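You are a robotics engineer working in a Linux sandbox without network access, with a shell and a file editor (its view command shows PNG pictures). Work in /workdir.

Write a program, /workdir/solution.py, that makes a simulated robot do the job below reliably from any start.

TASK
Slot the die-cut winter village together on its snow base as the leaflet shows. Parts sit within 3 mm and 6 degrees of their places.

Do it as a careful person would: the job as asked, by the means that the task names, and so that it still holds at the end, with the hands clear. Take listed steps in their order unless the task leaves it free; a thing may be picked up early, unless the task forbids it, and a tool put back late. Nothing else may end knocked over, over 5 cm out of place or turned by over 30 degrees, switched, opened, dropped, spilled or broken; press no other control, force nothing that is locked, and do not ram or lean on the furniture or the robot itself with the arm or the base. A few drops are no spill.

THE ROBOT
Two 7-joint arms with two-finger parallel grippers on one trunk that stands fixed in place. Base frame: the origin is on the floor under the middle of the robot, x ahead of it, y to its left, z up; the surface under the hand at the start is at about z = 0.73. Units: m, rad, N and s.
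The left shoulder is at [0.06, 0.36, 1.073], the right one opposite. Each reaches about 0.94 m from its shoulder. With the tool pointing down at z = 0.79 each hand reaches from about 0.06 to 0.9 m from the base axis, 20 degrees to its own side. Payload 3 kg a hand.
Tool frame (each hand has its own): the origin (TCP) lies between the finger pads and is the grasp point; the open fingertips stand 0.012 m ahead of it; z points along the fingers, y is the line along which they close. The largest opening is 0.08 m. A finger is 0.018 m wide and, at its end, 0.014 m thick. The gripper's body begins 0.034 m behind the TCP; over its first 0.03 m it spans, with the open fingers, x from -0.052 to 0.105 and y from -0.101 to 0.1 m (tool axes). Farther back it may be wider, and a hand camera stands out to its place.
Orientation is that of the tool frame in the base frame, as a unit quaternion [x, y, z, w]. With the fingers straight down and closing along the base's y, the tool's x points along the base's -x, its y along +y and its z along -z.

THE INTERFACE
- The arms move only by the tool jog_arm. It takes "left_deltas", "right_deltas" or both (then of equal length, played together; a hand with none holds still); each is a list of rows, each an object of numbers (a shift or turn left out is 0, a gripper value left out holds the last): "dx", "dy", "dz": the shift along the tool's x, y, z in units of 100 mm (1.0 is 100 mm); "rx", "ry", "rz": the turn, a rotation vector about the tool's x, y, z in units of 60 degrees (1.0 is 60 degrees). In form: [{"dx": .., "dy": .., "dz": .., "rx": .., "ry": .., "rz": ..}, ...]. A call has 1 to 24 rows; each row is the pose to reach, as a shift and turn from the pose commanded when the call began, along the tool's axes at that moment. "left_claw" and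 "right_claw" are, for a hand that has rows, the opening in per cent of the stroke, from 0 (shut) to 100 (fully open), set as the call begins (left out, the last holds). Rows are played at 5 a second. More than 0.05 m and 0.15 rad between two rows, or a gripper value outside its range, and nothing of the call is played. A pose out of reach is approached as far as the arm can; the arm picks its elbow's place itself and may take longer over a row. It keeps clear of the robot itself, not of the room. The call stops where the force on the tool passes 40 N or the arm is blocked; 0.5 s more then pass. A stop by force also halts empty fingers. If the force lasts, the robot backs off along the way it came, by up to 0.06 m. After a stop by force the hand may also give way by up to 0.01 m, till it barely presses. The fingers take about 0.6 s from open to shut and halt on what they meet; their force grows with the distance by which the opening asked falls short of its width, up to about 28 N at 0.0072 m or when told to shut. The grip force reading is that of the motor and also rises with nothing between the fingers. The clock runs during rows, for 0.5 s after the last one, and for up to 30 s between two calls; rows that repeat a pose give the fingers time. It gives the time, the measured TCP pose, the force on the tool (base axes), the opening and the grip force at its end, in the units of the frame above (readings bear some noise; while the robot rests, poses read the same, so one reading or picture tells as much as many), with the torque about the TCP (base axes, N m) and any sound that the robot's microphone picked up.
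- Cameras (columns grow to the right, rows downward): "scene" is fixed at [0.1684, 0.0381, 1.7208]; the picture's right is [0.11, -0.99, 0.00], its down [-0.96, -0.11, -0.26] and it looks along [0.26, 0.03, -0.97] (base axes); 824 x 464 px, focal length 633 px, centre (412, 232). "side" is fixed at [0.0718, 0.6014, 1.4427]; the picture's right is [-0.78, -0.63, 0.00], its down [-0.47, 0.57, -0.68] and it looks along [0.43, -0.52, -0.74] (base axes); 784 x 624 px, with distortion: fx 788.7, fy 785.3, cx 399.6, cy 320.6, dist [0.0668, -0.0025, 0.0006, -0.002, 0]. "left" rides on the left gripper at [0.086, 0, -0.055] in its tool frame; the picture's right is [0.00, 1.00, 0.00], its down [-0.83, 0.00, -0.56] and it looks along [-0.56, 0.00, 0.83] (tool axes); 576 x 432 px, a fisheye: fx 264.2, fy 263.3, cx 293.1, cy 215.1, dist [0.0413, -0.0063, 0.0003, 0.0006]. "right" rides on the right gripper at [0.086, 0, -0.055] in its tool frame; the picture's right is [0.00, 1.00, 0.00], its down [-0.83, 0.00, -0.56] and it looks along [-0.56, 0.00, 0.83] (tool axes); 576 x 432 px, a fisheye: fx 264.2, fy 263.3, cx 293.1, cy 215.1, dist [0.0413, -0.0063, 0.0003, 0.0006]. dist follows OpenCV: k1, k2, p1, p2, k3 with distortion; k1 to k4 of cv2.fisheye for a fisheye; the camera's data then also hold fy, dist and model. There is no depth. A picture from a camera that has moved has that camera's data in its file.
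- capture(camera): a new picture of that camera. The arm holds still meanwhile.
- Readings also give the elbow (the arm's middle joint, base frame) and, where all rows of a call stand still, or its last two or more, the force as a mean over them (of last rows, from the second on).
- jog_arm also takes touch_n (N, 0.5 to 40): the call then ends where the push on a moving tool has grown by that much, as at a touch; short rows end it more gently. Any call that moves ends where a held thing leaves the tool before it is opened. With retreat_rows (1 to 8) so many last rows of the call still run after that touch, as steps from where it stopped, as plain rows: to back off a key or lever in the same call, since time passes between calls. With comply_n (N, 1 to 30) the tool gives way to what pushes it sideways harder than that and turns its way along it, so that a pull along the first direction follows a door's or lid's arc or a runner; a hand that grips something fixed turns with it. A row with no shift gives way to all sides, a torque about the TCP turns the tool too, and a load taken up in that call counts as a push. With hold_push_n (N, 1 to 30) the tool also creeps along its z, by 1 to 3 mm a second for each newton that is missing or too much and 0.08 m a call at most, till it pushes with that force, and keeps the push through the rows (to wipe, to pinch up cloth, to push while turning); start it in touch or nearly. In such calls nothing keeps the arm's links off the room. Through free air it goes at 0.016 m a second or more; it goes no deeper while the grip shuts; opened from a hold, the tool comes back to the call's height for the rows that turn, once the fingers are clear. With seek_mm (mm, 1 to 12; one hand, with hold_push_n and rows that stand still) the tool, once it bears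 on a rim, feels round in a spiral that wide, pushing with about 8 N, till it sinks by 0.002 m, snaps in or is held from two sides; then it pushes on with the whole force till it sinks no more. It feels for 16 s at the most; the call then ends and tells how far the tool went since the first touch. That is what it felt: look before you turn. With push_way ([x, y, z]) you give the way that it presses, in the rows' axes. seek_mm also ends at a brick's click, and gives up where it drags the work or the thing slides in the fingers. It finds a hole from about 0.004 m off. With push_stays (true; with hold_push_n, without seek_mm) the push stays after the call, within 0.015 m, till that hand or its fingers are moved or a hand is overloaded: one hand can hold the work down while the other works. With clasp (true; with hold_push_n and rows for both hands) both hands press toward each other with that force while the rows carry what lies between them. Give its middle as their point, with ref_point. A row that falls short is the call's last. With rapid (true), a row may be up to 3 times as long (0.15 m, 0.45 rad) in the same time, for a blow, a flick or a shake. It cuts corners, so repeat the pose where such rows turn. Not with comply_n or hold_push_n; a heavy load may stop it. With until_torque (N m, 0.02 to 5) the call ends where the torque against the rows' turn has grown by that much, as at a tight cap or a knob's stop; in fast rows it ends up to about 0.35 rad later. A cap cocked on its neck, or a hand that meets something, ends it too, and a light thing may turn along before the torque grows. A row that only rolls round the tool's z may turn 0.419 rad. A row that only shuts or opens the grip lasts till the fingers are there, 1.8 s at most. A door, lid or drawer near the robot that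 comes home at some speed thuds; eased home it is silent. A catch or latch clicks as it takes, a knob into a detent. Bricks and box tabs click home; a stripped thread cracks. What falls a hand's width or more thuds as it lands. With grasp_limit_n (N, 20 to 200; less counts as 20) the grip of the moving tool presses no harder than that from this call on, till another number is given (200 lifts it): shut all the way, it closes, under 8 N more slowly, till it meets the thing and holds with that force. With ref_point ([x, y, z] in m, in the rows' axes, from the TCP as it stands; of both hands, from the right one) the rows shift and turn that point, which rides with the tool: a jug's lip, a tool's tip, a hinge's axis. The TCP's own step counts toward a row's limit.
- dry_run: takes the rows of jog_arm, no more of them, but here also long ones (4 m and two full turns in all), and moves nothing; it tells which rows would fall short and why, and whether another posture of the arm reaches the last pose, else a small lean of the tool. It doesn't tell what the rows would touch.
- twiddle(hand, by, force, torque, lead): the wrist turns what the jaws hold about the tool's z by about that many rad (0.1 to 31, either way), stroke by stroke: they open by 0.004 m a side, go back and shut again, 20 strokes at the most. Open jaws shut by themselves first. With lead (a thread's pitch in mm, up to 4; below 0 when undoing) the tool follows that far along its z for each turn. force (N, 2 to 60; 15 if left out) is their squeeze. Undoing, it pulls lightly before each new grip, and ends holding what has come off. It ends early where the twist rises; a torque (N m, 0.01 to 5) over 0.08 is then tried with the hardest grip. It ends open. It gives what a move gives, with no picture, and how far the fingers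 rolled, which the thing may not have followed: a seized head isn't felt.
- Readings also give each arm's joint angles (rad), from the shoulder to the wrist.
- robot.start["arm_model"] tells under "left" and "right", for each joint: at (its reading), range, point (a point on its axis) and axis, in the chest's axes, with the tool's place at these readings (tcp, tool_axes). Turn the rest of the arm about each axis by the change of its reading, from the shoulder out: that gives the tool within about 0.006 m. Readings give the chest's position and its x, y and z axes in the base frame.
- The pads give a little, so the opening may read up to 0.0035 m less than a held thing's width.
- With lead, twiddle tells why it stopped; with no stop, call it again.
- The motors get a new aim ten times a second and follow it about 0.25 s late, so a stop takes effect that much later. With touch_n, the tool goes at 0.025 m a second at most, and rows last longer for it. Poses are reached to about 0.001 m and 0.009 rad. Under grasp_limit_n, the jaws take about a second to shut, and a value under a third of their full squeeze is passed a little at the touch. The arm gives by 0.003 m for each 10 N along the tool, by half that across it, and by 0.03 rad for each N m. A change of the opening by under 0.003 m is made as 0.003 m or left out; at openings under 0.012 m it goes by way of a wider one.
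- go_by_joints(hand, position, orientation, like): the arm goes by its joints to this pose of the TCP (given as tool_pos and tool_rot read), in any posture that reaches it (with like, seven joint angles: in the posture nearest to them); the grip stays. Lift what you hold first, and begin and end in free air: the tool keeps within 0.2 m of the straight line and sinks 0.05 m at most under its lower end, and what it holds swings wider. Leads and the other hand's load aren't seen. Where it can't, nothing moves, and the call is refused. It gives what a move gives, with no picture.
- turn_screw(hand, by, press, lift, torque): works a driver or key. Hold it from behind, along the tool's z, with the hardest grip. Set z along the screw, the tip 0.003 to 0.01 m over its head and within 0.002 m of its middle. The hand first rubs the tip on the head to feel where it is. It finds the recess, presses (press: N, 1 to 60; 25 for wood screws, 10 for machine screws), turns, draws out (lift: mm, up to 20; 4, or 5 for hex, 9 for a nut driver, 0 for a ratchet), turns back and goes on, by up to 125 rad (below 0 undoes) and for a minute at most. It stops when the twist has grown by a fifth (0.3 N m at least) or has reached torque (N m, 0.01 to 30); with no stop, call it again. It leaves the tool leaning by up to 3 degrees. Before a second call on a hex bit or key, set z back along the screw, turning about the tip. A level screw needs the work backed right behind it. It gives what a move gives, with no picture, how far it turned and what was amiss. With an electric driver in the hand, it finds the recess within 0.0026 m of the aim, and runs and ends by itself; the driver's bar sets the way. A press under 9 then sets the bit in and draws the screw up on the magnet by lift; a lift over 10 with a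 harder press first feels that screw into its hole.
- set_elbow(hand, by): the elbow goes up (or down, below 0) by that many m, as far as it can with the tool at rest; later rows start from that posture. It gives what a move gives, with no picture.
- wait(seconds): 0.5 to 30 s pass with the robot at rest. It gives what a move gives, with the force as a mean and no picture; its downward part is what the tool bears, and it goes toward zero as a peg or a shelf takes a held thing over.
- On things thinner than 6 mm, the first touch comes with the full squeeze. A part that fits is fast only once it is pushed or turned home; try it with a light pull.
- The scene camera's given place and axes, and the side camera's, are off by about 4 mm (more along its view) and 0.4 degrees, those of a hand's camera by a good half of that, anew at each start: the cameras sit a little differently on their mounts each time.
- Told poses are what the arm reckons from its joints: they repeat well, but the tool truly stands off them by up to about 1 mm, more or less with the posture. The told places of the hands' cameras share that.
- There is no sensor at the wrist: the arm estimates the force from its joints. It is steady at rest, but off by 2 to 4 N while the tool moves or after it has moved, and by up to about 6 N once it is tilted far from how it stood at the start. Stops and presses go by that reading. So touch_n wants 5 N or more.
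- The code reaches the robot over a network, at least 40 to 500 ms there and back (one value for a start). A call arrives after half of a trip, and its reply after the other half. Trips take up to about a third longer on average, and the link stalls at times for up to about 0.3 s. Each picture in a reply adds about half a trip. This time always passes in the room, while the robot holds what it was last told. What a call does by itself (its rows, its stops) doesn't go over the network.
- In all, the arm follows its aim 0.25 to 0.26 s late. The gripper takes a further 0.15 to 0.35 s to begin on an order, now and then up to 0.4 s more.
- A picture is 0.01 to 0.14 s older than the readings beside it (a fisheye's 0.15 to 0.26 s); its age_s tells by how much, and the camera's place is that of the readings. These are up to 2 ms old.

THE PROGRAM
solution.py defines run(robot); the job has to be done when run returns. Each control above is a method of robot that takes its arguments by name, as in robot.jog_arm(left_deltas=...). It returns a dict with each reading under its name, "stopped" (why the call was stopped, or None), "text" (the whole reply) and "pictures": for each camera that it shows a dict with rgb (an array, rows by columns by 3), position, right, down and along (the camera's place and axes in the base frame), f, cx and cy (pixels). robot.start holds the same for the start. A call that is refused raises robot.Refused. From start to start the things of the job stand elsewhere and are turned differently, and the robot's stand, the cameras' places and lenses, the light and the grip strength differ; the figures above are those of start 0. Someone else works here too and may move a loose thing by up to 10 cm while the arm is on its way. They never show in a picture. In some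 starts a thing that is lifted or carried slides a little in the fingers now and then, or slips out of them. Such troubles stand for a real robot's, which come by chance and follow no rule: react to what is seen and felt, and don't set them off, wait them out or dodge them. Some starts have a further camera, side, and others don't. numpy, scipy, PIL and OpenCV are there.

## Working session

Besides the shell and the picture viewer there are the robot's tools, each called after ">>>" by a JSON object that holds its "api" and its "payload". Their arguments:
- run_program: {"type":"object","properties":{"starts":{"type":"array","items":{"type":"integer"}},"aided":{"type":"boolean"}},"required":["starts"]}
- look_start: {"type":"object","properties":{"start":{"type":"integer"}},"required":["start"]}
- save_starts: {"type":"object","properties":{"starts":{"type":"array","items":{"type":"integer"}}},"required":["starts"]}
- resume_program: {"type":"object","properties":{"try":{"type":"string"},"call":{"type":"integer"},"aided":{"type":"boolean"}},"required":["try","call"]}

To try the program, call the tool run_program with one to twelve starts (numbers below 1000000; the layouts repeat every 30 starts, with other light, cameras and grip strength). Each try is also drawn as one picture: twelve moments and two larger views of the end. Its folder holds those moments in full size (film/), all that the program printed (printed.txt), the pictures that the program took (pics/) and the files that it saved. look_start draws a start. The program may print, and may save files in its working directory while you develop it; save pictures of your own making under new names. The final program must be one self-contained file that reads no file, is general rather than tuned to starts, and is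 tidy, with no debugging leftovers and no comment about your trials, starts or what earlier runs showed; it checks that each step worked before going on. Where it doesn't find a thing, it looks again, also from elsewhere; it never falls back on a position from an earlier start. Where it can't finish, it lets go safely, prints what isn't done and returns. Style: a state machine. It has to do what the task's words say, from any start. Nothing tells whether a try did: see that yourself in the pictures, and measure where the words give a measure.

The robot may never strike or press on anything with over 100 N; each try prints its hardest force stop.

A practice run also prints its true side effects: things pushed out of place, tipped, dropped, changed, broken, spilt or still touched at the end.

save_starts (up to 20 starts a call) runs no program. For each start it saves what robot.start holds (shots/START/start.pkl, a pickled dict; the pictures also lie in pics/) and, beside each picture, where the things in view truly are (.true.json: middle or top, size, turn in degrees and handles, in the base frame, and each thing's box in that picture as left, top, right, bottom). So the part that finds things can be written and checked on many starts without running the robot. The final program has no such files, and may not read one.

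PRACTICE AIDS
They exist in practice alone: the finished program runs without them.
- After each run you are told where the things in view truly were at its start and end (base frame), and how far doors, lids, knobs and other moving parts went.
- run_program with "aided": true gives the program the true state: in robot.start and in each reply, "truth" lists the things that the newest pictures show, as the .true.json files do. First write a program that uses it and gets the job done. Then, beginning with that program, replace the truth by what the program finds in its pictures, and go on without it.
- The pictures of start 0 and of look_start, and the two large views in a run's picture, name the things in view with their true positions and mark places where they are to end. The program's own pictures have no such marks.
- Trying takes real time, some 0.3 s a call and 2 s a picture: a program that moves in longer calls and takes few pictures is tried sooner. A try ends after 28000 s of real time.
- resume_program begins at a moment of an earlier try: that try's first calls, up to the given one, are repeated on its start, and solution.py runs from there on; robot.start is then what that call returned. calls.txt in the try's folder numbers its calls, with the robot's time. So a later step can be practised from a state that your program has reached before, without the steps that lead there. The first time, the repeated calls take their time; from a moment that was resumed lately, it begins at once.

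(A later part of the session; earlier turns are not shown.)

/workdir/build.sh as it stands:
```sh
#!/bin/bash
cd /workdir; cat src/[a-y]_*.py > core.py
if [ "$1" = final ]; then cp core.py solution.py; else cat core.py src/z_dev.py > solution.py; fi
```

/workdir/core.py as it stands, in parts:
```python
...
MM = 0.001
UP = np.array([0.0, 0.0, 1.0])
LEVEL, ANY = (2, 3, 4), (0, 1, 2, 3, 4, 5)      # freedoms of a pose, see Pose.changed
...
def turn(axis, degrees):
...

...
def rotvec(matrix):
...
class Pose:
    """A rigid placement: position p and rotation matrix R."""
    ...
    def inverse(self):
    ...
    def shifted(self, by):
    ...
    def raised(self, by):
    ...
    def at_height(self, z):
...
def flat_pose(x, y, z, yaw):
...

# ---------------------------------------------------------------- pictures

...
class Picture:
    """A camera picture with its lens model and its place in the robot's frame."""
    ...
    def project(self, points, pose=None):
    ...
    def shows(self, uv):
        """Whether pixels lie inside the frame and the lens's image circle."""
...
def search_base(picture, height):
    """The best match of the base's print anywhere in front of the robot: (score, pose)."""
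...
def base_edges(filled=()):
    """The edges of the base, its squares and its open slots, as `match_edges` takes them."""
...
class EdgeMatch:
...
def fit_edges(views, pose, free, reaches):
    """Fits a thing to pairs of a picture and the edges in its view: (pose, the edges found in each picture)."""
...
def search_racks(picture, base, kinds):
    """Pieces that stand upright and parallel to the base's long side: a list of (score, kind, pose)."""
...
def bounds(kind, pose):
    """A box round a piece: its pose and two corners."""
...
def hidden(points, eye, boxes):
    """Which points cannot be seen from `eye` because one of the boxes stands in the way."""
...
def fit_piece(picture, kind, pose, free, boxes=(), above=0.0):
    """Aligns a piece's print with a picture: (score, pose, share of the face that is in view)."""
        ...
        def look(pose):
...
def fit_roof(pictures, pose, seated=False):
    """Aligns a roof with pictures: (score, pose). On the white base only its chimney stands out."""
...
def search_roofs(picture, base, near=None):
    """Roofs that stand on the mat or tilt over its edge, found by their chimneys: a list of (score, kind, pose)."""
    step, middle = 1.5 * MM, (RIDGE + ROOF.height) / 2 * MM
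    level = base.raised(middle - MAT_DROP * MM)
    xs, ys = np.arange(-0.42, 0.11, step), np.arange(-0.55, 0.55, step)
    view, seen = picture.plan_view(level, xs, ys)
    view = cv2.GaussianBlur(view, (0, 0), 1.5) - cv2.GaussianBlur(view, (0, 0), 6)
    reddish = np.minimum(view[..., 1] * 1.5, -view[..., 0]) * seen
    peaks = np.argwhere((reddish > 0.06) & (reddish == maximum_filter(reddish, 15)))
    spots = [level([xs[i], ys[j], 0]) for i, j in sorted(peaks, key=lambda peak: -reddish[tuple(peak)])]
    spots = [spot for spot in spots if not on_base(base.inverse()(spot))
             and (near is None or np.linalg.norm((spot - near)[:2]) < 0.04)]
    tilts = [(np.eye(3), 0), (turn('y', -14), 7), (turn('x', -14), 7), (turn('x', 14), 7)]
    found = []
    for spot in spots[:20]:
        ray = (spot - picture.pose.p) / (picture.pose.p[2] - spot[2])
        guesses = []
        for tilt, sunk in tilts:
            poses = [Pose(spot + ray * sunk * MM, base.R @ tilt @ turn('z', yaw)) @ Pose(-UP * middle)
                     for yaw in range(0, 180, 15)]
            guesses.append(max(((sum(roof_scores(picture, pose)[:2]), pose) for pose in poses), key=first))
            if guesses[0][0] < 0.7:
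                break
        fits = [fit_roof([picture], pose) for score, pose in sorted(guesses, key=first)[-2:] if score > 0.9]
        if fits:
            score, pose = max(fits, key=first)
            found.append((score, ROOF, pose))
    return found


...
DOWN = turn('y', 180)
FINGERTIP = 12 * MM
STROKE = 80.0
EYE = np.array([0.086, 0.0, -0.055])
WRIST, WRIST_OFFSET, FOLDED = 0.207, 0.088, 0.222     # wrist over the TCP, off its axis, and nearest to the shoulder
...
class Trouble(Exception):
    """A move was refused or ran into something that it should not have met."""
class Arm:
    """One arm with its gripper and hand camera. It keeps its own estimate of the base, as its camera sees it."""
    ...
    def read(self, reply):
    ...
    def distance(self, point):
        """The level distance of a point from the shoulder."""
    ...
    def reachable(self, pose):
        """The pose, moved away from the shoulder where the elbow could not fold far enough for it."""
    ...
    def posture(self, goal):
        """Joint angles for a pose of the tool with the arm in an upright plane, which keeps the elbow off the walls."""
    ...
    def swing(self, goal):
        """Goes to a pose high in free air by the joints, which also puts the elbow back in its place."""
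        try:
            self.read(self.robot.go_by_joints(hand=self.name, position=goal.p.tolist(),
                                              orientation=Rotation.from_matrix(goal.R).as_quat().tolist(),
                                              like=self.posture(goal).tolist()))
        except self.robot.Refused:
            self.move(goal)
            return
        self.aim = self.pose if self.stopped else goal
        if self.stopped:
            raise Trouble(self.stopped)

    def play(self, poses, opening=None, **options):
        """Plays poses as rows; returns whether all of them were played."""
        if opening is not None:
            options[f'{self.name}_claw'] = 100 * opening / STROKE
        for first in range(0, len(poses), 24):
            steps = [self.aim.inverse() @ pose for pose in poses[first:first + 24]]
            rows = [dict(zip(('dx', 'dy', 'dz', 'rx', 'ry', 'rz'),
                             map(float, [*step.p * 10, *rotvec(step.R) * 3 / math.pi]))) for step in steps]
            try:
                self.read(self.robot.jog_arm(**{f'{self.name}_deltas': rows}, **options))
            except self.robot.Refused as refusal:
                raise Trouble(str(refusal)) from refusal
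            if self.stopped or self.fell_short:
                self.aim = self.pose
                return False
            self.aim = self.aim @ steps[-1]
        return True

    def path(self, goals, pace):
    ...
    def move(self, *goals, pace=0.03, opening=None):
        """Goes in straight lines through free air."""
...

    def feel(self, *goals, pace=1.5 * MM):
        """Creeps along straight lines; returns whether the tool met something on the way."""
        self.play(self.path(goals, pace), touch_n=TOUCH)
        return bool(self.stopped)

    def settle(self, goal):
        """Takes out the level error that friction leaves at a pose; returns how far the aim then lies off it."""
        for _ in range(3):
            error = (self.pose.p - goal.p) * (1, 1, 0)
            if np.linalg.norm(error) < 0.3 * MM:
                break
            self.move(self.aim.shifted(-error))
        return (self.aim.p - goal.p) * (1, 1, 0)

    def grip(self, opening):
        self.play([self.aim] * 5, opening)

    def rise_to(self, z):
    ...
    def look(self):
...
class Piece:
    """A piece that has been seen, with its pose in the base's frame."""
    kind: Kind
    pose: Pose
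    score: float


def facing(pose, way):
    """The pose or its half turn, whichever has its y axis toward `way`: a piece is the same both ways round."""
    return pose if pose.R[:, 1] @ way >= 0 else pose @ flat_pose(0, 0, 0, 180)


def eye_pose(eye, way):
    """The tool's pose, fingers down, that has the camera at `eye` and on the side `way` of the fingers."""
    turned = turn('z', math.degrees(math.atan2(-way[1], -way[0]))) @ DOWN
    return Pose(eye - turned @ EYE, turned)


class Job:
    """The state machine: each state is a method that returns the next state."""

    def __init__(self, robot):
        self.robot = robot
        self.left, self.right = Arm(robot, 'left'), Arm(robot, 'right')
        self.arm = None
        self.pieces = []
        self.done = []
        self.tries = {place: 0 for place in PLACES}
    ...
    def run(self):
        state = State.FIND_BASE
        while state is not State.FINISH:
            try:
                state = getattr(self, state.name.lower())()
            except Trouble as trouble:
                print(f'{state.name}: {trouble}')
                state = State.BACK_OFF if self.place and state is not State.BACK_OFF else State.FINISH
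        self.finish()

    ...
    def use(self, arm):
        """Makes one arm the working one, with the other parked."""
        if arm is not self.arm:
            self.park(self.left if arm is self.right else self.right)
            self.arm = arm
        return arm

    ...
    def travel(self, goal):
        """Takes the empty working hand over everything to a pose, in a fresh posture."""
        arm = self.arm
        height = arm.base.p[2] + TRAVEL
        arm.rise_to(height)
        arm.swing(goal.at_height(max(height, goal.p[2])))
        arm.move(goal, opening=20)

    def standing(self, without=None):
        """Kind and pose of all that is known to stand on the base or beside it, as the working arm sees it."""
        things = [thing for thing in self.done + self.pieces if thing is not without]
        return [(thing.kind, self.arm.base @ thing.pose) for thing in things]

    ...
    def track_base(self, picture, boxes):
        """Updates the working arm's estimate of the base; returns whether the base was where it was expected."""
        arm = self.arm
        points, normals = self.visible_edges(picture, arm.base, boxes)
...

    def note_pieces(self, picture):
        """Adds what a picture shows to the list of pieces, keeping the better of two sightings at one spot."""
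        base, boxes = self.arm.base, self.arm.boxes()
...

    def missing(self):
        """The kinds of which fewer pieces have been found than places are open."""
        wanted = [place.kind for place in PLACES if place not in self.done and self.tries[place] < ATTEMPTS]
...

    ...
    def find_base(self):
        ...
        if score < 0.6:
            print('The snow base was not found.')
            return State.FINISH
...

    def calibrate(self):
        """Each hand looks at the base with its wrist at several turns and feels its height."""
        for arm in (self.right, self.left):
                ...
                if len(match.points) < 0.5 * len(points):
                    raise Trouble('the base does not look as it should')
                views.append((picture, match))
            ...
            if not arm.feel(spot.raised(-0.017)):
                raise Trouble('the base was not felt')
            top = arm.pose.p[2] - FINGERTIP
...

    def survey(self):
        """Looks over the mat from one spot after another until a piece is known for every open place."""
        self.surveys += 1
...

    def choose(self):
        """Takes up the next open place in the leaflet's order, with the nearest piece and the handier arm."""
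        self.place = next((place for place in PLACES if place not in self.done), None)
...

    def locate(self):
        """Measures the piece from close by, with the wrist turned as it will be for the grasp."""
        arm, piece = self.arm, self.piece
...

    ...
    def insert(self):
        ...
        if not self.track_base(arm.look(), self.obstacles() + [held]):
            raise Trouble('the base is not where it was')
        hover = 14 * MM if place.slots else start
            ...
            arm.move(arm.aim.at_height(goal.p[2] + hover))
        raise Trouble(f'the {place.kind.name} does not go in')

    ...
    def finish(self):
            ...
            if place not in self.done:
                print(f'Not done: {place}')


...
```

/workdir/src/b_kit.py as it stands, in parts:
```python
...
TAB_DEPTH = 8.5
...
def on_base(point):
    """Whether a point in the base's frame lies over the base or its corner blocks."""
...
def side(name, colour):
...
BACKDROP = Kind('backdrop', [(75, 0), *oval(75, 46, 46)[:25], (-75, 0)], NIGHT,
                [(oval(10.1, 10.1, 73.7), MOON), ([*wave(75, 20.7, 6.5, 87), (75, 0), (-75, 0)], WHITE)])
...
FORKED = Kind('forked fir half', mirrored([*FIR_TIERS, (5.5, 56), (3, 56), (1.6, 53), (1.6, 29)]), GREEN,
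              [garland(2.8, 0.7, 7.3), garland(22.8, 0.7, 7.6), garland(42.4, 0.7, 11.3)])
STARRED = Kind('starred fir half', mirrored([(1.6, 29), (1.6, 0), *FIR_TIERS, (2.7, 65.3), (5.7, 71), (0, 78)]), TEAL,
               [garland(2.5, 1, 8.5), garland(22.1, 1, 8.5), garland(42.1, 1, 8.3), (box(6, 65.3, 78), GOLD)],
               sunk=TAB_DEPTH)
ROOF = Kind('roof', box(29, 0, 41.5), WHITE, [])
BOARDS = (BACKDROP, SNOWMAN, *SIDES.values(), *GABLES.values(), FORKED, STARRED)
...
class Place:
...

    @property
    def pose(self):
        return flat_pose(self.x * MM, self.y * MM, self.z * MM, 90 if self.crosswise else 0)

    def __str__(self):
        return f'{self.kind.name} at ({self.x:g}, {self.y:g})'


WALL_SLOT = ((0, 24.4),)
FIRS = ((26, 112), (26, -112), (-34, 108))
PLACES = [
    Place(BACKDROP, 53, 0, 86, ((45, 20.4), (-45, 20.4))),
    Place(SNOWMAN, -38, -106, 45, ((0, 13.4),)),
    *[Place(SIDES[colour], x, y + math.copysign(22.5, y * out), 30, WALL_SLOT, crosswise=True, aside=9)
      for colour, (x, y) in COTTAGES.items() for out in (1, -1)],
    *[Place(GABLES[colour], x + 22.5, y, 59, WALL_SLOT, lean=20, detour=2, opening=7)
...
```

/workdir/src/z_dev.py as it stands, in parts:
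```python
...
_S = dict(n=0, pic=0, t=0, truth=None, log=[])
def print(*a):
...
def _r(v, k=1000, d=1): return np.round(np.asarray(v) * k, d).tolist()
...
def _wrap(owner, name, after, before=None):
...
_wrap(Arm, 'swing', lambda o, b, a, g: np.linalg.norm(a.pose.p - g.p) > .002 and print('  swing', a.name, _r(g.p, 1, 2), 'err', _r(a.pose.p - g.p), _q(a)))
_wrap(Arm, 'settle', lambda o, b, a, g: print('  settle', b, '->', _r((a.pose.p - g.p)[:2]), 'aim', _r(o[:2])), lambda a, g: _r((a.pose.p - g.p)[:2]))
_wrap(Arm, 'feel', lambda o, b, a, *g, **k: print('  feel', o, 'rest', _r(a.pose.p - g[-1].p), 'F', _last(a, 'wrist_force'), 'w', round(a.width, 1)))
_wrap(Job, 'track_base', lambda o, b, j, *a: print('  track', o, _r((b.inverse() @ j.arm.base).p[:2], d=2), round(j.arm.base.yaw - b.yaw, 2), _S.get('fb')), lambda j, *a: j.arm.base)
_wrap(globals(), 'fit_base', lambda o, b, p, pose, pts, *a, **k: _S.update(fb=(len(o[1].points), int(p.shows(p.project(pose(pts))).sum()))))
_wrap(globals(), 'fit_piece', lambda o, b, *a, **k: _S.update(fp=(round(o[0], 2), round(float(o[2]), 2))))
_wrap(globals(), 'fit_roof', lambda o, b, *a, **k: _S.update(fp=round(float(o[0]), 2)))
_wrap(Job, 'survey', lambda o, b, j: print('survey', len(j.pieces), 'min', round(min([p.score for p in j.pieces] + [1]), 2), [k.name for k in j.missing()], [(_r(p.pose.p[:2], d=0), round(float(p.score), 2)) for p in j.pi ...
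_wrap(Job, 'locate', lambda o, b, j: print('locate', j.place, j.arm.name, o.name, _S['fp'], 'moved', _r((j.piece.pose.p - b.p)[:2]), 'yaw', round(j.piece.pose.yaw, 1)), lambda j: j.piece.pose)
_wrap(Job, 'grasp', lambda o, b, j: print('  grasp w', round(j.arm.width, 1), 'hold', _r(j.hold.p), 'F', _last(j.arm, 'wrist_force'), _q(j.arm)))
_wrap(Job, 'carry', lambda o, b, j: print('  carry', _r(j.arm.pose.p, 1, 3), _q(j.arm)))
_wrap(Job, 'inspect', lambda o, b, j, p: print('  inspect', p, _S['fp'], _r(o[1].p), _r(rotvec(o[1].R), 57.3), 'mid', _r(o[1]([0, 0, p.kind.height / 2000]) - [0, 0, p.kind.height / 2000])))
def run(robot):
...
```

```bash
cd /workdir; python - <<'E'
p='src/g_arm.py'; s=open(p).read()
a=s.index('    def settle(self'); b=s.index('    def grip(self')
s=s[:a]+'''    def wiggle(self, middle):
        """Circles in a small spiral round a pose."""
        turns = zip(np.linspace(0.6, 1.8, 16) * MM, np.arange(16) * math.pi / 4)
        self.play([middle.shifted([r * math.cos(t), r * math.sin(t), 0]) for r, t in turns] + [middle])

'''+s[b:]
s=s.replace("def feel(self, *goals, pace=1.5 * MM):","def feel(self, *goals, pace=2 * MM):")
s=s.replace('''        """Goes to a pose high in free air by the joints, which also puts the elbow back in its place."""
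''','''        """Goes to a pose high in free air by the joints, which also puts the elbow back in its place."""
        goal = self.reachable(goal)
''')
s=s.replace("for first in range(0, len(poses), 24):","for row in range(0, len(poses), 24):").replace("poses[first:first + 24]","poses[row:row + 24]")
open(p,'w').write(s)

p='src/b_kit.py'; s=open(p).read()
s=s.replace('''    def __str__(self):''','''    @property
    def entry(self):
        """The height over its seat at which the piece, coming down, is first beside another one or over its slot."""
        return FORKED.height if self.kind is STARRED else 24 if self.kind is ROOF else 34 if self.detour else 12

    @property
    def guided(self):
        """The height over its seat below which the piece is surely in its slot."""
        return 28 if self.kind is STARRED else 0 if self.kind is ROOF else TAB_DEPTH - 0.9

    def __str__(self):''')
open(p,'w').write(s)
E
cat > src/h_job.py <<'E'

# ---------------------------------------------------------------- the job

BASE_HEIGHT = 0.757     # first guess only: it is measured by touch
TRAVEL = 0.21           # over the base, for moves by the joints
SURVEY = (((-0.1, 0.35, 0.26), (0.07, 0.34, 0.22)), ((-0.13, 0.12, 0.24),),
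          ((-0.17, 0.41, 0.24), (0.0, 0.3, 0.2), (-0.04, 0.22, 0.22)))
NUDGES = ((0, 0), (0, 2), (0, -2), (1.3, 0), (-1.3, 0), (0, 4), (0, -4), (0, 6), (0, -6), (0, 8), (0, -8))
ATTEMPTS = 5


class State(Enum):
    FIND_BASE = auto()
    CALIBRATE = auto()
    SURVEY = auto()
    CHOOSE = auto()
    LOCATE = auto()
    GRASP = auto()
    CARRY = auto()
    INSERT = auto()
    RELEASE = auto()
    CHECK = auto()
    ADJUST = auto()
    BACK_OFF = auto()
    PUT_BACK = auto()
    REVIEW = auto()
    FINISH = auto()


@dataclass(eq=False)
class Piece:
    """A piece that has been seen, with its pose in the base's frame."""
    kind: Kind
    pose: Pose
    score: float = 1.0


def facing(pose, way):
    """The pose or its half turn, whichever has its y axis toward `way`: a piece is the same both ways round."""
    return pose if pose.R[:, 1] @ way >= 0 else pose @ flat_pose(0, 0, 0, 180)


def eye_pose(eye, way):
    """The tool's pose, fingers down, that has the camera at `eye` and on the side `way` of the fingers."""
    turned = turn('z', math.degrees(math.atan2(-way[1], -way[0]))) @ DOWN
    return Pose(eye - turned @ EYE, turned)


class Job:
    """The state machine: each state is a method that returns the next state."""

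    def __init__(self, robot):
        self.robot = robot
        self.left, self.right = Arm(robot, 'left'), Arm(robot, 'right')
        self.arm = None                 # the working arm
        self.pieces = []                # seen beside the base
        self.done = []                  # places that are filled
        self.unreviewed = [place for place in PLACES if place.kind in (BACKDROP, ROOF)][::-1]
        self.tries = {place: 0 for place in PLACES}
        self.place = self.piece = None  # being worked on
        self.hold = None                # the tool's pose in the frame of the piece that it holds
        self.origin = None              # the tool's pose where it took that piece

    def run(self):
        state = State.FIND_BASE
        while state is not State.FINISH:
            try:
                state = getattr(self, state.name.lower())()
            except Trouble as trouble:
                print(f'{state.name}: {trouble}')
                state = State.BACK_OFF if self.place and self.try_again() else State.FINISH
        self.finish()

    # ---- helpers

    def try_again(self):
        self.tries[self.place] += 1
        return self.tries[self.place] < ATTEMPTS

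    def use(self, arm):
        """Makes one arm the working one, with the other parked."""
        if arm is not self.arm:
            self.park(self.left if arm is self.right else self.right)
            self.arm = arm
        return arm

    def park(self, arm):
        _, y, z = arm.base.p
        goal = eye_pose(np.array([0.57, y + arm.side * 0.54, z + 0.42]), (0, arm.side))
        if np.linalg.norm(arm.aim.p - goal.p) > 0.02:
            arm.rise_to(z + TRAVEL)
            arm.swing(goal)

    def travel(self, goal):
        """Takes the empty working hand over everything to a pose, in a fresh posture."""
        arm = self.arm
        height = arm.base.p[2] + TRAVEL
        arm.rise_to(height)
        arm.swing(goal.at_height(max(height, goal.p[2])))
        arm.move(goal, opening=20)

    def handier(self, pose, may_cross):
        """The arm on a piece's side or, where the piece lies too close under that shoulder, the other one."""
        near, far = (self.left, self.right) if pose.p[1] > 0 else (self.right, self.left)
        wrist = (near.base @ pose)([0, 0, WRIST + 0.04])
        return far if may_cross and near.distance(wrist) < 0.33 and far.distance(wrist) < 0.78 else near

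    def standing(self, without=None):
        """Kind and pose of all that is known to stand on the base or beside it, as the working arm sees it."""
        things = [thing for thing in self.done + self.pieces if thing is not without]
        return [(thing.kind, self.arm.base @ thing.pose) for thing in things]

    def obstacles(self, without=None):
        return self.arm.boxes() + [bounds(kind, pose) for kind, pose in self.standing(without)]

    def visible_edges(self, picture, base, boxes):
        edges = base_edges(self.done)
        points = base(edges[:, 0])
        return edges[picture.shows(picture.project(points)) & ~hidden(points, picture.pose.p, boxes)]

    def track_base(self, picture, boxes):
        """Updates the working arm's estimate of the base; returns whether the base was where it was expected."""
        edges = self.visible_edges(picture, self.arm.base, boxes)
        base, (match,) = fit_edges([(picture, edges)], self.arm.base, LEVEL, (4, 2))
        if len(match.points) < max(25, 0.5 * len(edges)):
            return False
        self.arm.base = base
        return True

    def note_pieces(self, picture):
        """Adds what a picture shows to the list of pieces, keeping the better of two sightings at one spot."""
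        base, boxes = self.arm.base, self.arm.boxes()
        seen = [(score, kind, pose) for score, kind, pose in search_roofs(picture, base)
                if score > 0.67 and np.linalg.norm(pose.p - picture.pose.p) < 0.38]
        for _, kind, pose in search_racks(picture, base, BOARDS):
            score, pose, share = fit_piece(picture, kind, pose, (3, 4), boxes, kind.sunk)
            if score > 0.66 and share > 0.6:
                seen.append((score, kind, pose))
        for score, kind, pose in seen:
            pose = base.inverse() @ pose
            rivals = [piece for piece in self.pieces if np.linalg.norm((piece.pose.p - pose.p)[:2]) < 0.035]
            if not on_base(pose.p) and all(score > piece.score for piece in rivals):
                self.pieces = [piece for piece in self.pieces if piece not in rivals] + [Piece(kind, pose, score)]

    def missing(self):
        """The kinds of which fewer pieces have been found than places are open."""
        wanted = [place.kind for place in PLACES if place not in self.done]
        found = [piece.kind for piece in self.pieces]
        return {kind for kind in wanted if wanted.count(kind) > found.count(kind)}

    def seat(self, place):
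        """A place's pose, its y axis toward the side on which the working hand's camera rides there."""
        return self.arm.base @ facing(place.pose, [-1, 0, 0] if place.crosswise else [0, self.arm.side, 0])

    def planned_hold(self):
        place = self.place
        lean = place.lean * np.sign(place.y * self.arm.side)
        return Pose([0, place.aside * MM, place.grip * MM], turn('x', -lean) @ turn('z', -90) @ DOWN)

    def take(self, pose, opening):
        """Comes down over the piece at a pose and shuts the fingers on it."""
        arm, kind, hold = self.arm, self.place.kind, self.planned_hold()
        goal = pose @ hold
        over = goal.shifted(pose.R[:, 2] * ((kind.height + 5) * MM + FINGERTIP - hold.p[2]))
        above = arm.reachable(over)
        arm.move(above.at_height(max(arm.aim.p[2], above.p[2])), above.raised(0.01), above,
                 opening=opening + 2 * np.linalg.norm(above.p - over.p) / MM)
        if arm.feel(goal, pace=3 * MM):
            raise Trouble(f'the fingers met something over the {kind.name}')
        arm.grip(0)
        if not arm.holding:
            raise Trouble(f'the {kind.name} is not between the fingers')
        self.origin = arm.pose
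        self.hold = Pose(pose.inverse()(arm.pose.p) * (0, 1, 1), hold.R)

    def convey(self, goal):
        """Lifts the held piece just over all that stands near its way and takes it over a pose of the tool."""
        arm, held = self.arm, self.place.kind
        way = np.linspace(arm.aim.p[:2], goal.p[:2], 30)
        tops = [pose.p[2] + kind.height * MM for kind, pose in self.standing()
                if np.linalg.norm(way - pose.p[:2], axis=1).min() < (kind.half + held.half + 25) * MM]
        height = max([arm.base.p[2] + 0.025, *tops]) + (12 + TAB_DEPTH) * MM + self.hold.p[2]
        arm.play(arm.path([arm.aim.raised(0.012)], pace=4 * MM))
        self.expect_held()
        arm.move(arm.aim.at_height(height), goal.at_height(height))
        self.expect_held()

    def expect_held(self):
        if not self.arm.holding:
            raise Trouble(f'the {self.place.kind.name} is no longer held')

    def sink(self, goal, guided):
        """Lowers the held piece by feel, wiggling it free where it catches in its slot; returns whether it got home."""
        arm, caught = self.arm, math.inf
        while True:
            arm.feel(goal.raised(-2.5 * MM))
            self.expect_held()
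            height = (arm.pose.p[2] - goal.p[2]) / MM
            if not 2.5 < height < min(guided, caught - 1.2):
                return height < 5.5
            caught = height
            arm.wiggle(goal.raised((height - 2.5) * MM))

    def lower(self, seat, hover, guided):
        """Lowers the held piece into a seat; where it lands beside its slot, tries again a little to each side."""
        arm = self.arm
        for across, along in NUDGES:
            goal = seat @ Pose([across * MM, along * MM, 0]) @ self.hold
            arm.move(arm.aim.at_height(goal.p[2] + hover), goal.raised(hover), pace=6 * MM)
            if self.sink(goal, guided):
                return True
        return False

    def let_go(self, opening):
        """Takes the load off, opens in two steps so that the piece can't tip, and draws the fingers off it."""
        arm = self.arm
        arm.play([arm.aim.at_height(arm.pose.p[2])] * 2)
        arm.grip(LOOSE)
        if opening > LOOSE:
            arm.grip(opening)
        arm.move(arm.aim.raised(0.022), pace=6 * MM)
        self.hold = None

    def inspect(self, place):
        """Looks at a place: (how well its piece is recognised there, the piece's pose in the frame of its seat)."""
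        arm = self.arm
        seat = self.seat(place)
        away = arm.base.R @ ([0, arm.side * 0.085, 0] if place.crosswise else [-0.085, 0, 0])
        eye = seat([0, 0.05, 0]) + away * (place.kind is not ROOF)
        goal = eye_pose(eye, seat.R[:, 1]).at_height(arm.base.p[2] + 0.125)
        arm.move(arm.aim.at_height(max(goal.p[2], arm.aim.p[2])), goal)
        picture = arm.look()
        self.track_base(picture, self.obstacles())
        seat = self.seat(place)
        if place.kind is ROOF:
            score, seen = fit_roof([picture], seat, seated=True)
        else:
            free = (1, 4) if place.kind is BACKDROP else (0, 1, 4, 5)
            score, seen, _ = fit_piece(picture, place.kind, seat, free, self.obstacles(place))
        return score, seat.inverse() @ seen

    # ---- states

    def find_base(self):
        score, base = max((search_base(Picture(data), BASE_HEIGHT) for data in self.robot.start['pictures'].values()),
                          key=first)
        for arm in (self.left, self.right):
            if score < 0.6:
                arm.move(Pose([0.5, arm.side * 0.2, 1.1], DOWN))
                score, base = search_base(arm.look(), BASE_HEIGHT)
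        if score < 0.6:
            print('The snow base was not found.')
            return State.FINISH
        self.left.base = self.right.base = base
        return State.CALIBRATE

    def calibrate(self):
        """Each hand looks at the base with its wrist at several turns and feels its height."""
        for arm in (self.right, self.left):
            self.use(arm)
            views = []
            for x, y, yaw in ((-0.03, 0.07, 0), (0.02, 0, 0), (0, 0, 90), (-0.03, 0, 170), (-0.03, 0.06, 90)):
                goal = arm.base @ Pose([x, y * arm.side, 0.125], turn('z', -arm.side * yaw) @ DOWN)
                if views:
                    arm.move(goal)
                else:
                    self.travel(goal)
                picture = arm.look()
                _, guess = search_base(picture, arm.base.p[2])
                edges = self.visible_edges(picture, guess, arm.boxes())
                base, (match,) = fit_edges([(picture, edges)], guess, ANY, (8, 4, 2, 2))
                if len(match.points) < 0.5 * len(edges):
                    raise Trouble('the base does not look as it should')
                views.append((picture, match))
            base = flat_pose(*base.p, base.yaw)
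            spot = base @ Pose([-0.045, arm.side * 0.06, FINGERTIP], turn('z', -arm.side * 90) @ DOWN)
            arm.move(spot.raised(0.018), opening=0)
            if not arm.feel(spot.raised(-0.017), pace=1.5 * MM):
                raise Trouble('the base was not felt')
            top = arm.pose.p[2] - FINGERTIP
            arm.move(spot.raised(0.1))
            arm.mount, base, _ = calibrate(views, base, top)
            arm.base = flat_pose(*base.p, base.yaw)
        return State.SURVEY

    def survey(self):
        """Looks over the mat from one spot after another until a piece is known for every open place."""
        for spots in SURVEY:
            for arm in sorted((self.left, self.right), key=lambda arm: arm is not self.arm):
                for x, y, z in spots:
                    if self.missing():
                        self.use(arm)
                        goal = eye_pose(arm.base([x, arm.side * y, z]), (0, arm.side))
                        self.travel(goal.shifted([max(0.4 - goal.p[0], 0), 0, 0]))
                        self.note_pieces(arm.look())
        return State.CHOOSE

    def choose(self):
        """Takes up the next open place in the leaflet's order, with the nearest piece and the handier arm."""
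        self.place = next((place for place in PLACES if place not in self.done), None)
        if self.place is None:
            return State.REVIEW
        pieces = [piece for piece in self.pieces if piece.kind is self.place.kind]
        if not pieces:
            return State.SURVEY if self.try_again() else State.FINISH
        self.piece = min(pieces, key=lambda piece: np.linalg.norm(piece.pose.p - self.place.pose.p))
        self.use(self.handier(self.piece.pose, may_cross=self.piece.kind is ROOF))
        return State.LOCATE

    def locate(self):
        """Measures the piece from close by, with the wrist turned as it will be for the grasp."""
        arm, piece = self.arm, self.piece
        pose = arm.base @ piece.pose
        if piece.kind is ROOF:
            way = np.array([-0.6, arm.side, 0])
            ridge = facing(pose, way).R[:, 1]
            self.travel(eye_pose(pose.raised(0.23).p + ridge * 0.04, ridge))
            picture = arm.look()
            score, _, pose = max(search_roofs(picture, arm.base, near=pose.p), key=first, default=(0, ROOF, pose))
            if score > 0.55:
                pose = facing(pose, way)
                arm.move(pose @ self.planned_hold().raised(0.065))
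                score, pose = fit_roof([arm.look(), picture], pose)
            found = score > 0.55
        else:
            pose = facing(pose, [0, arm.side, 0])
            toward_middle = arm.base.R[:, 0] * (0.08 if piece.pose.p[0] < -0.03 else -0.08)
            self.travel(eye_pose(pose([0, 0.05, 0.18]) + toward_middle, pose.R[:, 1]))
            score, pose, _ = fit_piece(arm.look(), piece.kind, pose, LEVEL, self.obstacles(piece), piece.kind.sunk)
            found = score > 0.68
        if not found:
            self.pieces.remove(piece)
            return State.SURVEY if self.try_again() else State.FINISH
        piece.pose = arm.base.inverse() @ pose
        return State.GRASP

    def grasp(self):
        self.take(self.arm.base @ self.piece.pose, opening=20)
        self.pieces.remove(self.piece)
        return State.CARRY

    def carry(self):
        self.convey((self.seat(self.place) @ self.hold).shifted(self.arm.base.R[:, 0] * self.place.detour * MM))
        return State.INSERT

    def insert(self):
        """Measures the base once more from just over the place, and slots the piece in."""
        arm, place = self.arm, self.place
        detour = arm.base.R[:, 0] * place.detour * MM
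        start = (place.entry + 6) * MM
        arm.move((self.seat(place) @ self.hold).shifted(detour).raised(start), pace=0.015)
        held = bounds(place.kind, (arm.pose @ self.hold.inverse()).raised(-TAB_DEPTH * MM))
        if not self.track_base(arm.look(), self.obstacles() + [held]):
            raise Trouble('the base is not where it was')
        hover = 14 * MM if place.slots else start
        if place.detour and arm.feel((self.seat(place) @ self.hold).shifted(detour).raised(hover), pace=3 * MM):
            raise Trouble(f'the {place.kind.name} met something on its way down')
        if not self.lower(self.seat(place), hover, place.guided):
            raise Trouble(f'the {place.kind.name} does not go in')
        return State.RELEASE

    def release(self):
        self.let_go(self.place.opening)
        if self.place not in self.done:
            self.done.append(self.place)
        return State.CHECK

    def check(self):
        """Looks whether the piece sits as it should. The backdrop's lean counts once nothing can brush it any more."""
        place = self.place
        score, error = self.inspect(place)
        if score < 0.6:
            self.done.remove(place)
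            raise Trouble(f'the {place} is not there')
        middle = UP * place.kind.height / 2 * MM
        off, turned = np.linalg.norm(error(middle) - middle) / MM, math.degrees(np.linalg.norm(rotvec(error.R)))
        strict = place.kind is ROOF or (place.kind is BACKDROP and len(self.done) == len(PLACES))
        if (off < (1.6 if strict else 4.2) and turned < (3.5 if strict else 5.5)) or not self.try_again():
            return State.CHOOSE
        self.piece = Piece(place.kind, self.arm.base.inverse() @ self.seat(place) @ error)
        return State.ADJUST

    def adjust(self):
        """Takes a badly seated piece again: a roof is set anew, a board is stood upright and pressed home."""
        arm, place = self.arm, self.place
        pose = arm.base @ self.piece.pose
        if place.kind is ROOF:
            self.take(pose, opening=20)
            self.done.remove(place)
            return State.CARRY
        seat = self.seat(place)
        self.take(seat.at_height(pose.p[2]), opening=20 if place.kind is BACKDROP else place.opening)
        self.sink(seat @ self.hold, place.guided)
        return State.RELEASE

    def back_off(self):
        """After any trouble: frees the hand, and has a piece that it still holds put back."""
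        arm = self.arm
        if self.hold and arm.holding and self.place not in self.done:
            return State.PUT_BACK
        self.hold = None
        arm.grip(max(arm.width, 12))
        arm.rise_to(arm.base.p[2] + 0.13)
        return State.CHOOSE

    def put_back(self):
        """Returns the held piece to where it was taken, so that it can be taken afresh."""
        arm, kind = self.arm, self.place.kind
        arm.rise_to((self.seat(self.place) @ self.hold).p[2] + self.place.entry * MM)
        self.convey(self.origin)
        self.lower(self.origin @ self.hold.inverse(), 14 * MM, 0 if kind is ROOF else TAB_DEPTH - 0.9)
        self.let_go(12)
        self.pieces.append(self.piece)
        return State.CHOOSE

    def review(self):
        """Checks once more the pieces that later work may have shifted."""
        if not self.unreviewed:
            return State.FINISH
        self.place = self.unreviewed.pop(0)
        return State.CHECK

    def finish(self):
        for arm in (self.left, self.right):
            if arm.base is not None:
                self.park(arm)
        for place in PLACES:
            if place not in self.done:
                print(f'Not done: {place}')


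def run(robot):
    Job(robot).run()
E
python - <<'E'
p='src/g_arm.py'; s=open(p).read()
s=s.replace("STROKE = 80.0\n","STROKE, LOOSE = 80.0, 7.0      # openings: the widest, and one that only just frees a board\n")
open(p,'w').write(s)
p='src/f_roofs.py'; s=open(p).read()
s=s.replace('''        if fits:
            score, pose = max(fits, key=first)
            found.append((score, ROOF, pose))
''','''        fits = [(score, ROOF, pose) for score, pose in fits if -0.035 < pose.p[2] - base.p[2] < 0.003]
        found += sorted(fits, key=first)[-1:]
''')
open(p,'w').write(s)
p='src/z_dev.py'; s=open(p).read()
import re
s='\n'.join(l for l in s.split('\n') if not l.startswith("_wrap(Arm, 'settle'") and not l.startswith("_wrap(Job, 'carry'"))
s=s.replace("_wrap(globals(), 'fit_base', lambda o, b, p, pose, pts, *a, **k: _S.update(fb=(len(o[1].points), int(p.shows(p.project(pose(pts))).sum()))))","_wrap(globals(), 'fit_edges', lambda o, b, v, *a, **k: _S.update(fb=[(len(m.points), len(e)) for m, (_, e) in zip(o[1], v)]))")
s=s.replace("_S.update(fp=round(float(o[0]), 2))","_S.update(fp=(round(float(o[0]), 2), _S['fb']))")
s=s.replace("'yaw', round(j.piece.pose.yaw, 1))","'yaw', round(j.piece.pose.yaw, 1), *([_r(j.piece.pose.p), _r(j.piece.pose.R[:2, 2], 57, 0)] if j.piece.kind is ROOF else []))")
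s=s.replace("_wrap(Job, 'inspect'","_wrap(Arm, 'wiggle', lambda o, b, a, g: print('  WIGGLE'))\n_wrap(Job, 'adjust', lambda o, b, j: print('ADJUST', j.place))\n_wrap(Job, 'put_back', lambda o, b, j: print('PUT_BACK', j.place))\n_wrap(Job, 'sink', lambda o, b, j, g, *a: print('  sink' if o else '  MISS', _r(j.arm.pose.p - g.p)))\n_wrap(Job, 'inspect'")
s=s.replace("_wrap(Arm, 'feel', lambda o, b, a, *g, **k: print(","_wrap(Arm, 'feel', lambda o, b, a, *g, **k: o and print(")
open(p,'w').write(s)
E
./build.sh; python -c "import solution"; rm -f out.txt
cat > rep.py <<'E'
"""Summary of runs: python rep.py 015 [v]"""
import sys,glob,re,pickle,numpy as np
from core import PLACES
for d in sorted(glob.glob(f'runs/{sys.argv[1]}_*'),key=lambda d:int(d.split('start')[1])):
    try: L=open(d+'/out.txt').read().split('\n')
    except Exception as e: print(d,e);continue
    odd=[l for l in L if re.search(r'STOP|TEXT|REFUSED|ELBOW|ADJUST|PUT_BACK|MISS|Traceback|Error|[A-Z]{4}: |track False|swing|SURVEY|FINISH|DROP',l)]
    sv=[l for l in L if '] survey' in l]
    print('==',d[5:],L[-2][:40],'wiggles',sum('WIGGLE' in l for l in L),'sinks',sum(' sink' in l for l in L),'surveys',len(sv),sv[0][:14] if sv else '')
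    for l in odd[:int(sys.argv[2]) if len(sys.argv)>2 else 8]: print('   ',l[:150])
E
```

```text
(no output)
```

>>> {"api": "run_program", "payload": {"starts": [5,0,2,10], "aided": true}}

```text
start 5: the program ran to its end; ended at 833 s after 448 calls; force stops 0; side effects: none; picture: runs/015_start5/film.png
truly, at the start (base frame, m): night sky backdrop middle [0.56, 0.367, 0.798], turned -90.0 degrees; red cottage side middle [0.35, 0.41, 0.768], turned -90.0 degrees; red cottage gable middle [0.42, 0.324, 0.78], turned -90.0 degrees; red cottage side middle [0.35, -0.222, 0.768], turned -90.0 degrees; red cottage gable middle [0.56, -0.2, 0.78], turned -90.0 degrees; blue cottage side middle [0.35, 0.324, 0.768], turned -90.0 degrees; blue cottage gable middle [0.49, 0.41, 0.78], turned -90.0 degrees; blue cottage side middle [0.35, -0.092, 0.768], turned -90.0 degrees; blue cottage gable middle [0.42, -0.114, 0.78], turned -90.0 degrees; green forked fir half middle [0.42, 0.41, 0.78], turned -90.0 degrees; teal starred fir half middle [0.49, 0.324, 0.786], turned -90.0 degrees; green forked fir half middle [0.49, -0.114, 0.78], turned -90.0 degrees; teal starred fir half middle [0.56, -0.114, 0.786], turned -90.0 degrees; green forked fir half middle [0.42, -0.2, 0.78], turned -90.0 degrees; teal starred fir half middle [0.49, -0.2, 0.786], turned -90.0 degrees; board snowman middle [0.35, -0.157, 0.776], turned -90.0 degrees
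truly, at the end (base frame, m): night sky backdrop middle [0.539, 0.105, 0.8], turned -90.0 degrees; red cottage side middle [0.489, 0.176, 0.77], turned 0.0 degrees; red cottage gable middle [0.512, 0.153, 0.782], turned -90.0 degrees; red cottage side middle [0.49, 0.131, 0.77], turned 180.0 degrees; red cottage gable middle [0.467, 0.153, 0.782], turned -90.0 degrees; blue cottage side middle [0.49, 0.08, 0.77], turned 0.0 degrees; blue cottage gable middle [0.467, 0.057, 0.782], turned -90.0 degrees; blue cottage side middle [0.49, 0.035, 0.77], turned 180.0 degrees; blue cottage gable middle [0.512, 0.057, 0.782], turned -90.0 degrees; green forked fir half middle [0.512, 0.218, 0.782], turned -90.0 degrees; teal starred fir half middle [0.512, 0.218, 0.797], turned 0.0 degrees; green forked fir half middle [0.512, -0.007, 0.782], turned -90.0 degrees; teal starred fir half middle [0.512, -0.007, 0.797], turned -180.0 degrees; green forked fir half middle [0.452, 0.213, 0.782], turned -90.0 degrees; teal starred fir half middle [0.452, 0.213, 0.797], turned -180.0 degrees; board snowman middle [0.448, -0.001, 0.778], turned -90.0 degrees

start 0: the program ran to its end; ended at 884 s after 452 calls; force stops 0; side effects: none; picture: runs/015_start0/film.png
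truly, at the start (base frame, m): night sky backdrop middle [0.56, 0.317, 0.798], turned -90.0 degrees; red cottage side middle [0.35, 0.36, 0.768], turned -90.0 degrees; red cottage gable middle [0.42, 0.274, 0.78], turned -90.0 degrees; red cottage side middle [0.35, -0.272, 0.768], turned -90.0 degrees; red cottage gable middle [0.56, -0.25, 0.78], turned -90.0 degrees; blue cottage side middle [0.35, 0.274, 0.768], turned -90.0 degrees; blue cottage gable middle [0.49, 0.36, 0.78], turned -90.0 degrees; blue cottage side middle [0.35, -0.142, 0.768], turned -90.0 degrees; blue cottage gable middle [0.42, -0.164, 0.78], turned -90.0 degrees; green forked fir half middle [0.42, 0.36, 0.78], turned -90.0 degrees; teal starred fir half middle [0.49, 0.274, 0.786], turned -90.0 degrees; green forked fir half middle [0.49, -0.164, 0.78], turned -90.0 degrees; teal starred fir half middle [0.56, -0.164, 0.786], turned -90.0 degrees; green forked fir half middle [0.42, -0.25, 0.78], turned -90.0 degrees; teal starred fir half middle [0.49, -0.25, 0.786], turned -90.0 degrees; board snowman middle [0.35, -0.207, 0.776], turned -90.0 degrees
truly, at the end (base frame, m): night sky backdrop middle [0.538, 0.055, 0.8], turned -90.0 degrees; red cottage side middle [0.489, 0.126, 0.77], turned 0.0 degrees; red cottage gable middle [0.512, 0.104, 0.782], turned -90.0 degrees; red cottage side middle [0.489, 0.081, 0.77], turned 180.0 degrees; red cottage gable middle [0.467, 0.104, 0.782], turned -90.0 degrees; blue cottage side middle [0.489, 0.03, 0.77], turned 0.0 degrees; blue cottage gable middle [0.467, 0.008, 0.782], turned -90.0 degrees; blue cottage side middle [0.489, -0.015, 0.77], turned 180.0 degrees; blue cottage gable middle [0.512, 0.007, 0.782], turned -90.0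 degrees; green forked fir half middle [0.512, 0.167, 0.782], turned -90.0 degrees; teal starred fir half middle [0.512, 0.167, 0.797], turned 0.0 degrees; green forked fir half middle [0.511, -0.056, 0.782], turned -90.0 degrees; teal starred fir half middle [0.511, -0.056, 0.797], turned -180.0 degrees; green forked fir half middle [0.451, 0.164, 0.782], turned -90.0 degrees; teal starred fir half middle [0.451, 0.164, 0.797], turned 180.0 degrees; board snowman middle [0.447, -0.051, 0.778], turned -90.0 degrees

start 2: the program ran to its end; ended at 614 s after 331 calls; force stops 0; side effects: none; picture: runs/015_start2/film.png
truly, at the start (base frame, m): night sky backdrop middle [0.66, 0.267, 0.798], turned -90.0 degrees; red cottage side middle [0.45, 0.31, 0.768], turned -90.0 degrees; red cottage gable middle [0.52, 0.224, 0.78], turned -90.0 degrees; red cottage side middle [0.45, -0.322, 0.768], turned -90.0 degrees; red cottage gable middle [0.66, -0.3, 0.78], turned -90.0 degrees; blue cottage side middle [0.45, 0.224, 0.768], turned -90.0 degrees; blue cottage gable middle [0.59, 0.31, 0.78], turned -90.0 degrees; blue cottage side middle [0.45, -0.192, 0.768], turned -90.0 degrees; blue cottage gable middle [0.52, -0.214, 0.78], turned -90.0 degrees; green forked fir half middle [0.52, 0.31, 0.78], turned -90.0 degrees; teal starred fir half middle [0.59, 0.224, 0.786], turned -90.0 degrees; green forked fir half middle [0.59, -0.214, 0.78], turned -90.0 degrees; teal starred fir half middle [0.66, -0.214, 0.786], turned -90.0 degrees; green forked fir half middle [0.52, -0.3, 0.78], turned -90.0 degrees; teal starred fir half middle [0.59, -0.3, 0.786], turned -90.0 degrees; board snowman middle [0.45, -0.257, 0.776], turned -90.0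 degrees
truly, at the end (base frame, m): night sky backdrop middle [0.638, 0.004, 0.8], turned -90.0 degrees; red cottage side middle [0.476, 0.271, 0.767], turned -37.0 degrees; red cottage gable middle [0.52, 0.224, 0.78], turned -90.0 degrees; red cottage side middle [0.589, 0.075, 0.77], turned 180.0 degrees; red cottage gable middle [0.66, -0.3, 0.78], turned -90.0 degrees; blue cottage side middle [0.45, 0.224, 0.768], turned -90.0 degrees; blue cottage gable middle [0.59, 0.31, 0.78], turned -90.0 degrees; blue cottage side middle [0.45, -0.192, 0.768], turned -90.0 degrees; blue cottage gable middle [0.52, -0.214, 0.78], turned -90.0 degrees; green forked fir half middle [0.52, 0.31, 0.78], turned -90.0 degrees; teal starred fir half middle [0.59, 0.224, 0.786], turned -90.0 degrees; green forked fir half middle [0.59, -0.214, 0.78], turned -90.0 degrees; teal starred fir half middle [0.66, -0.214, 0.786], turned -90.0 degrees; green forked fir half middle [0.52, -0.3, 0.78], turned -90.0 degrees; teal starred fir half middle [0.59, -0.3, 0.786], turned -90.0 degrees; board snowman middle [0.547, -0.102, 0.778], turned -90.0 degrees

start 10: the program ran to its end; ended at 831 s after 437 calls; force stops 0; side effects: none; picture: runs/015_start10/film.png
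truly, at the start (base frame, m): night sky backdrop middle [0.66, 0.217, 0.798], turned -90.0 degrees; red cottage side middle [0.45, 0.26, 0.768], turned -90.0 degrees; red cottage gable middle [0.52, 0.174, 0.78], turned -90.0 degrees; red cottage side middle [0.45, -0.372, 0.768], turned -90.0 degrees; red cottage gable middle [0.66, -0.35, 0.78], turned -90.0 degrees; blue cottage side middle [0.45, 0.174, 0.768], turned -90.0 degrees; blue cottage gable middle [0.59, 0.26, 0.78], turned -90.0 degrees; blue cottage side middle [0.45, -0.242, 0.768], turned -90.0 degrees; blue cottage gable middle [0.52, -0.264, 0.78], turned -90.0 degrees; green forked fir half middle [0.52, 0.26, 0.78], turned -90.0 degrees; teal starred fir half middle [0.59, 0.174, 0.786], turned -90.0 degrees; green forked fir half middle [0.59, -0.264, 0.78], turned -90.0 degrees; teal starred fir half middle [0.66, -0.264, 0.786], turned -90.0 degrees; green forked fir half middle [0.52, -0.35, 0.78], turned -90.0 degrees; teal starred fir half middle [0.59, -0.35, 0.786], turned -90.0 degrees; board snowman middle [0.45, -0.307, 0.776], turned -90.0 degrees
truly, at the end (base frame, m): night sky backdrop middle [0.638, -0.045, 0.8], turned -90.0 degrees; red cottage side middle [0.588, 0.026, 0.77], turned 0.0 degrees; red cottage gable middle [0.611, 0.003, 0.782], turned -90.0 degrees; red cottage side middle [0.588, -0.019, 0.77], turned -180.0 degrees; red cottage gable middle [0.566, 0.003, 0.782], turned -90.0 degrees; blue cottage side middle [0.588, -0.071, 0.77], turned 0.0 degrees; blue cottage gable middle [0.566, -0.093, 0.782], turned -90.0 degrees; blue cottage side middle [0.588, -0.115, 0.77], turned 180.0 degrees; blue cottage gable middle [0.611, -0.093, 0.782], turned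 -90.0 degrees; green forked fir half middle [0.61, 0.067, 0.782], turned -90.0 degrees; teal starred fir half middle [0.61, 0.067, 0.797], turned 0.0 degrees; green forked fir half middle [0.61, -0.157, 0.782], turned -90.0 degrees; teal starred fir half middle [0.61, -0.156, 0.797], turned -180.0 degrees; green forked fir half middle [0.55, 0.063, 0.782], turned -90.0 degrees; teal starred fir half middle [0.55, 0.063, 0.797], turned -180.0 degrees; board snowman middle [0.546, -0.151, 0.778], turned -90.0 degrees
EXC otvec(step.R) * 3 / math.pi]))) for step in steps]
                               ~~~~~~^^^^^^^^
  File "solution.py", line 30, in rotvec
    return Rotation.from_matrix(matrix).as_rotvec()
           ~~~~~~~~~~~~~~~~~~~~^^^^^^^^
  File "scipy/spatial/transform/_rotation.pyx", line 1143, in scipy.spatial.transform._rotation.Rotation.from_matrix
ValueError: Non-positive determinant (left-handed or null coordinate frame) in rotation matrix 0: [[ 2.19412856e+08  8.29007562e+05 -2.93650279e-08]
 [ 8.29007562e+05  3.13239448e+03 -1.10950481e-10]
 [-2.93650279e-08 -1.10950481e-10  3.93005856e-24]].
```

```bash
cd /workdir; python rep.py 015
```

```text
== 015_start0 [452 p74 884s] cpu 26 wiggles 5 sinks 19 surveys 1 [48 p14 101s] 
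    [141 p28 279s]   MISS [0.4, 0.6, 7.9]
    [145 p28 289s]   MISS [-0.0, 0.1, 7.0]
    [149 p28 298s]   MISS [-0.4, -0.2, 6.0]
    [151 p28 302s]   MISS [0.9, 0.5, 7.7]
    [380 p63 735s]   MISS [-0.4, -0.1, 10.1]
    [382 p63 743s]   MISS [0.2, 0.3, 29.9]
    [444 p73 870s] ADJUST backdrop at (53, 0)
== 015_start2 [331 p73 614s] cpu 189 wiggles 1 sinks 3 surveys 5 [52 p15 96s] s
    [74 p18 135s]   swing left [0.57, 0.46, 1.12] err [0.8, -1.7, -0.8] q[-0.16, -0.12, -0.03, 2.07, -0.0, 1.19, -1.76] elb[0.1, 0.37, 1.4]
    [104 p22 185s] STOP stopped in row 10 (left hand): the held thing left the tool; the commanded pose is now the measured one
    [104 p22 185s] TEXT heard: thud
    [104 p22 185s] CARRY: stopped in row 10 (left hand): the held thing left the tool; the commanded pose is now the measured one
== 015_start5 [448 p76 833s] cpu 29 wiggles 5 sinks 19 surveys 1 [52 p15 103s] 
    [430 p72 804s] ADJUST roof at (4, -48)
== 015_start10 [437 p74 831s] cpu 26 wiggles 0 sinks 20 surveys 1 [48 p14 97s] s
    [421 p73 804s] ADJUST backdrop at (53, 0)
    [431 p74 821s] ADJUST backdrop at (53, 0)
    [435 p74 828s] RELEASE: the right hand fell short of its goal
    [437 p74 831s] Traceback (most recent call last):
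    ValueError: Non-positive determinant (left-handed or null coordinate frame) in rotation matrix 0: [[ 2.19412856e+08  8.29007562e+05 -2.93650279e-08]
```

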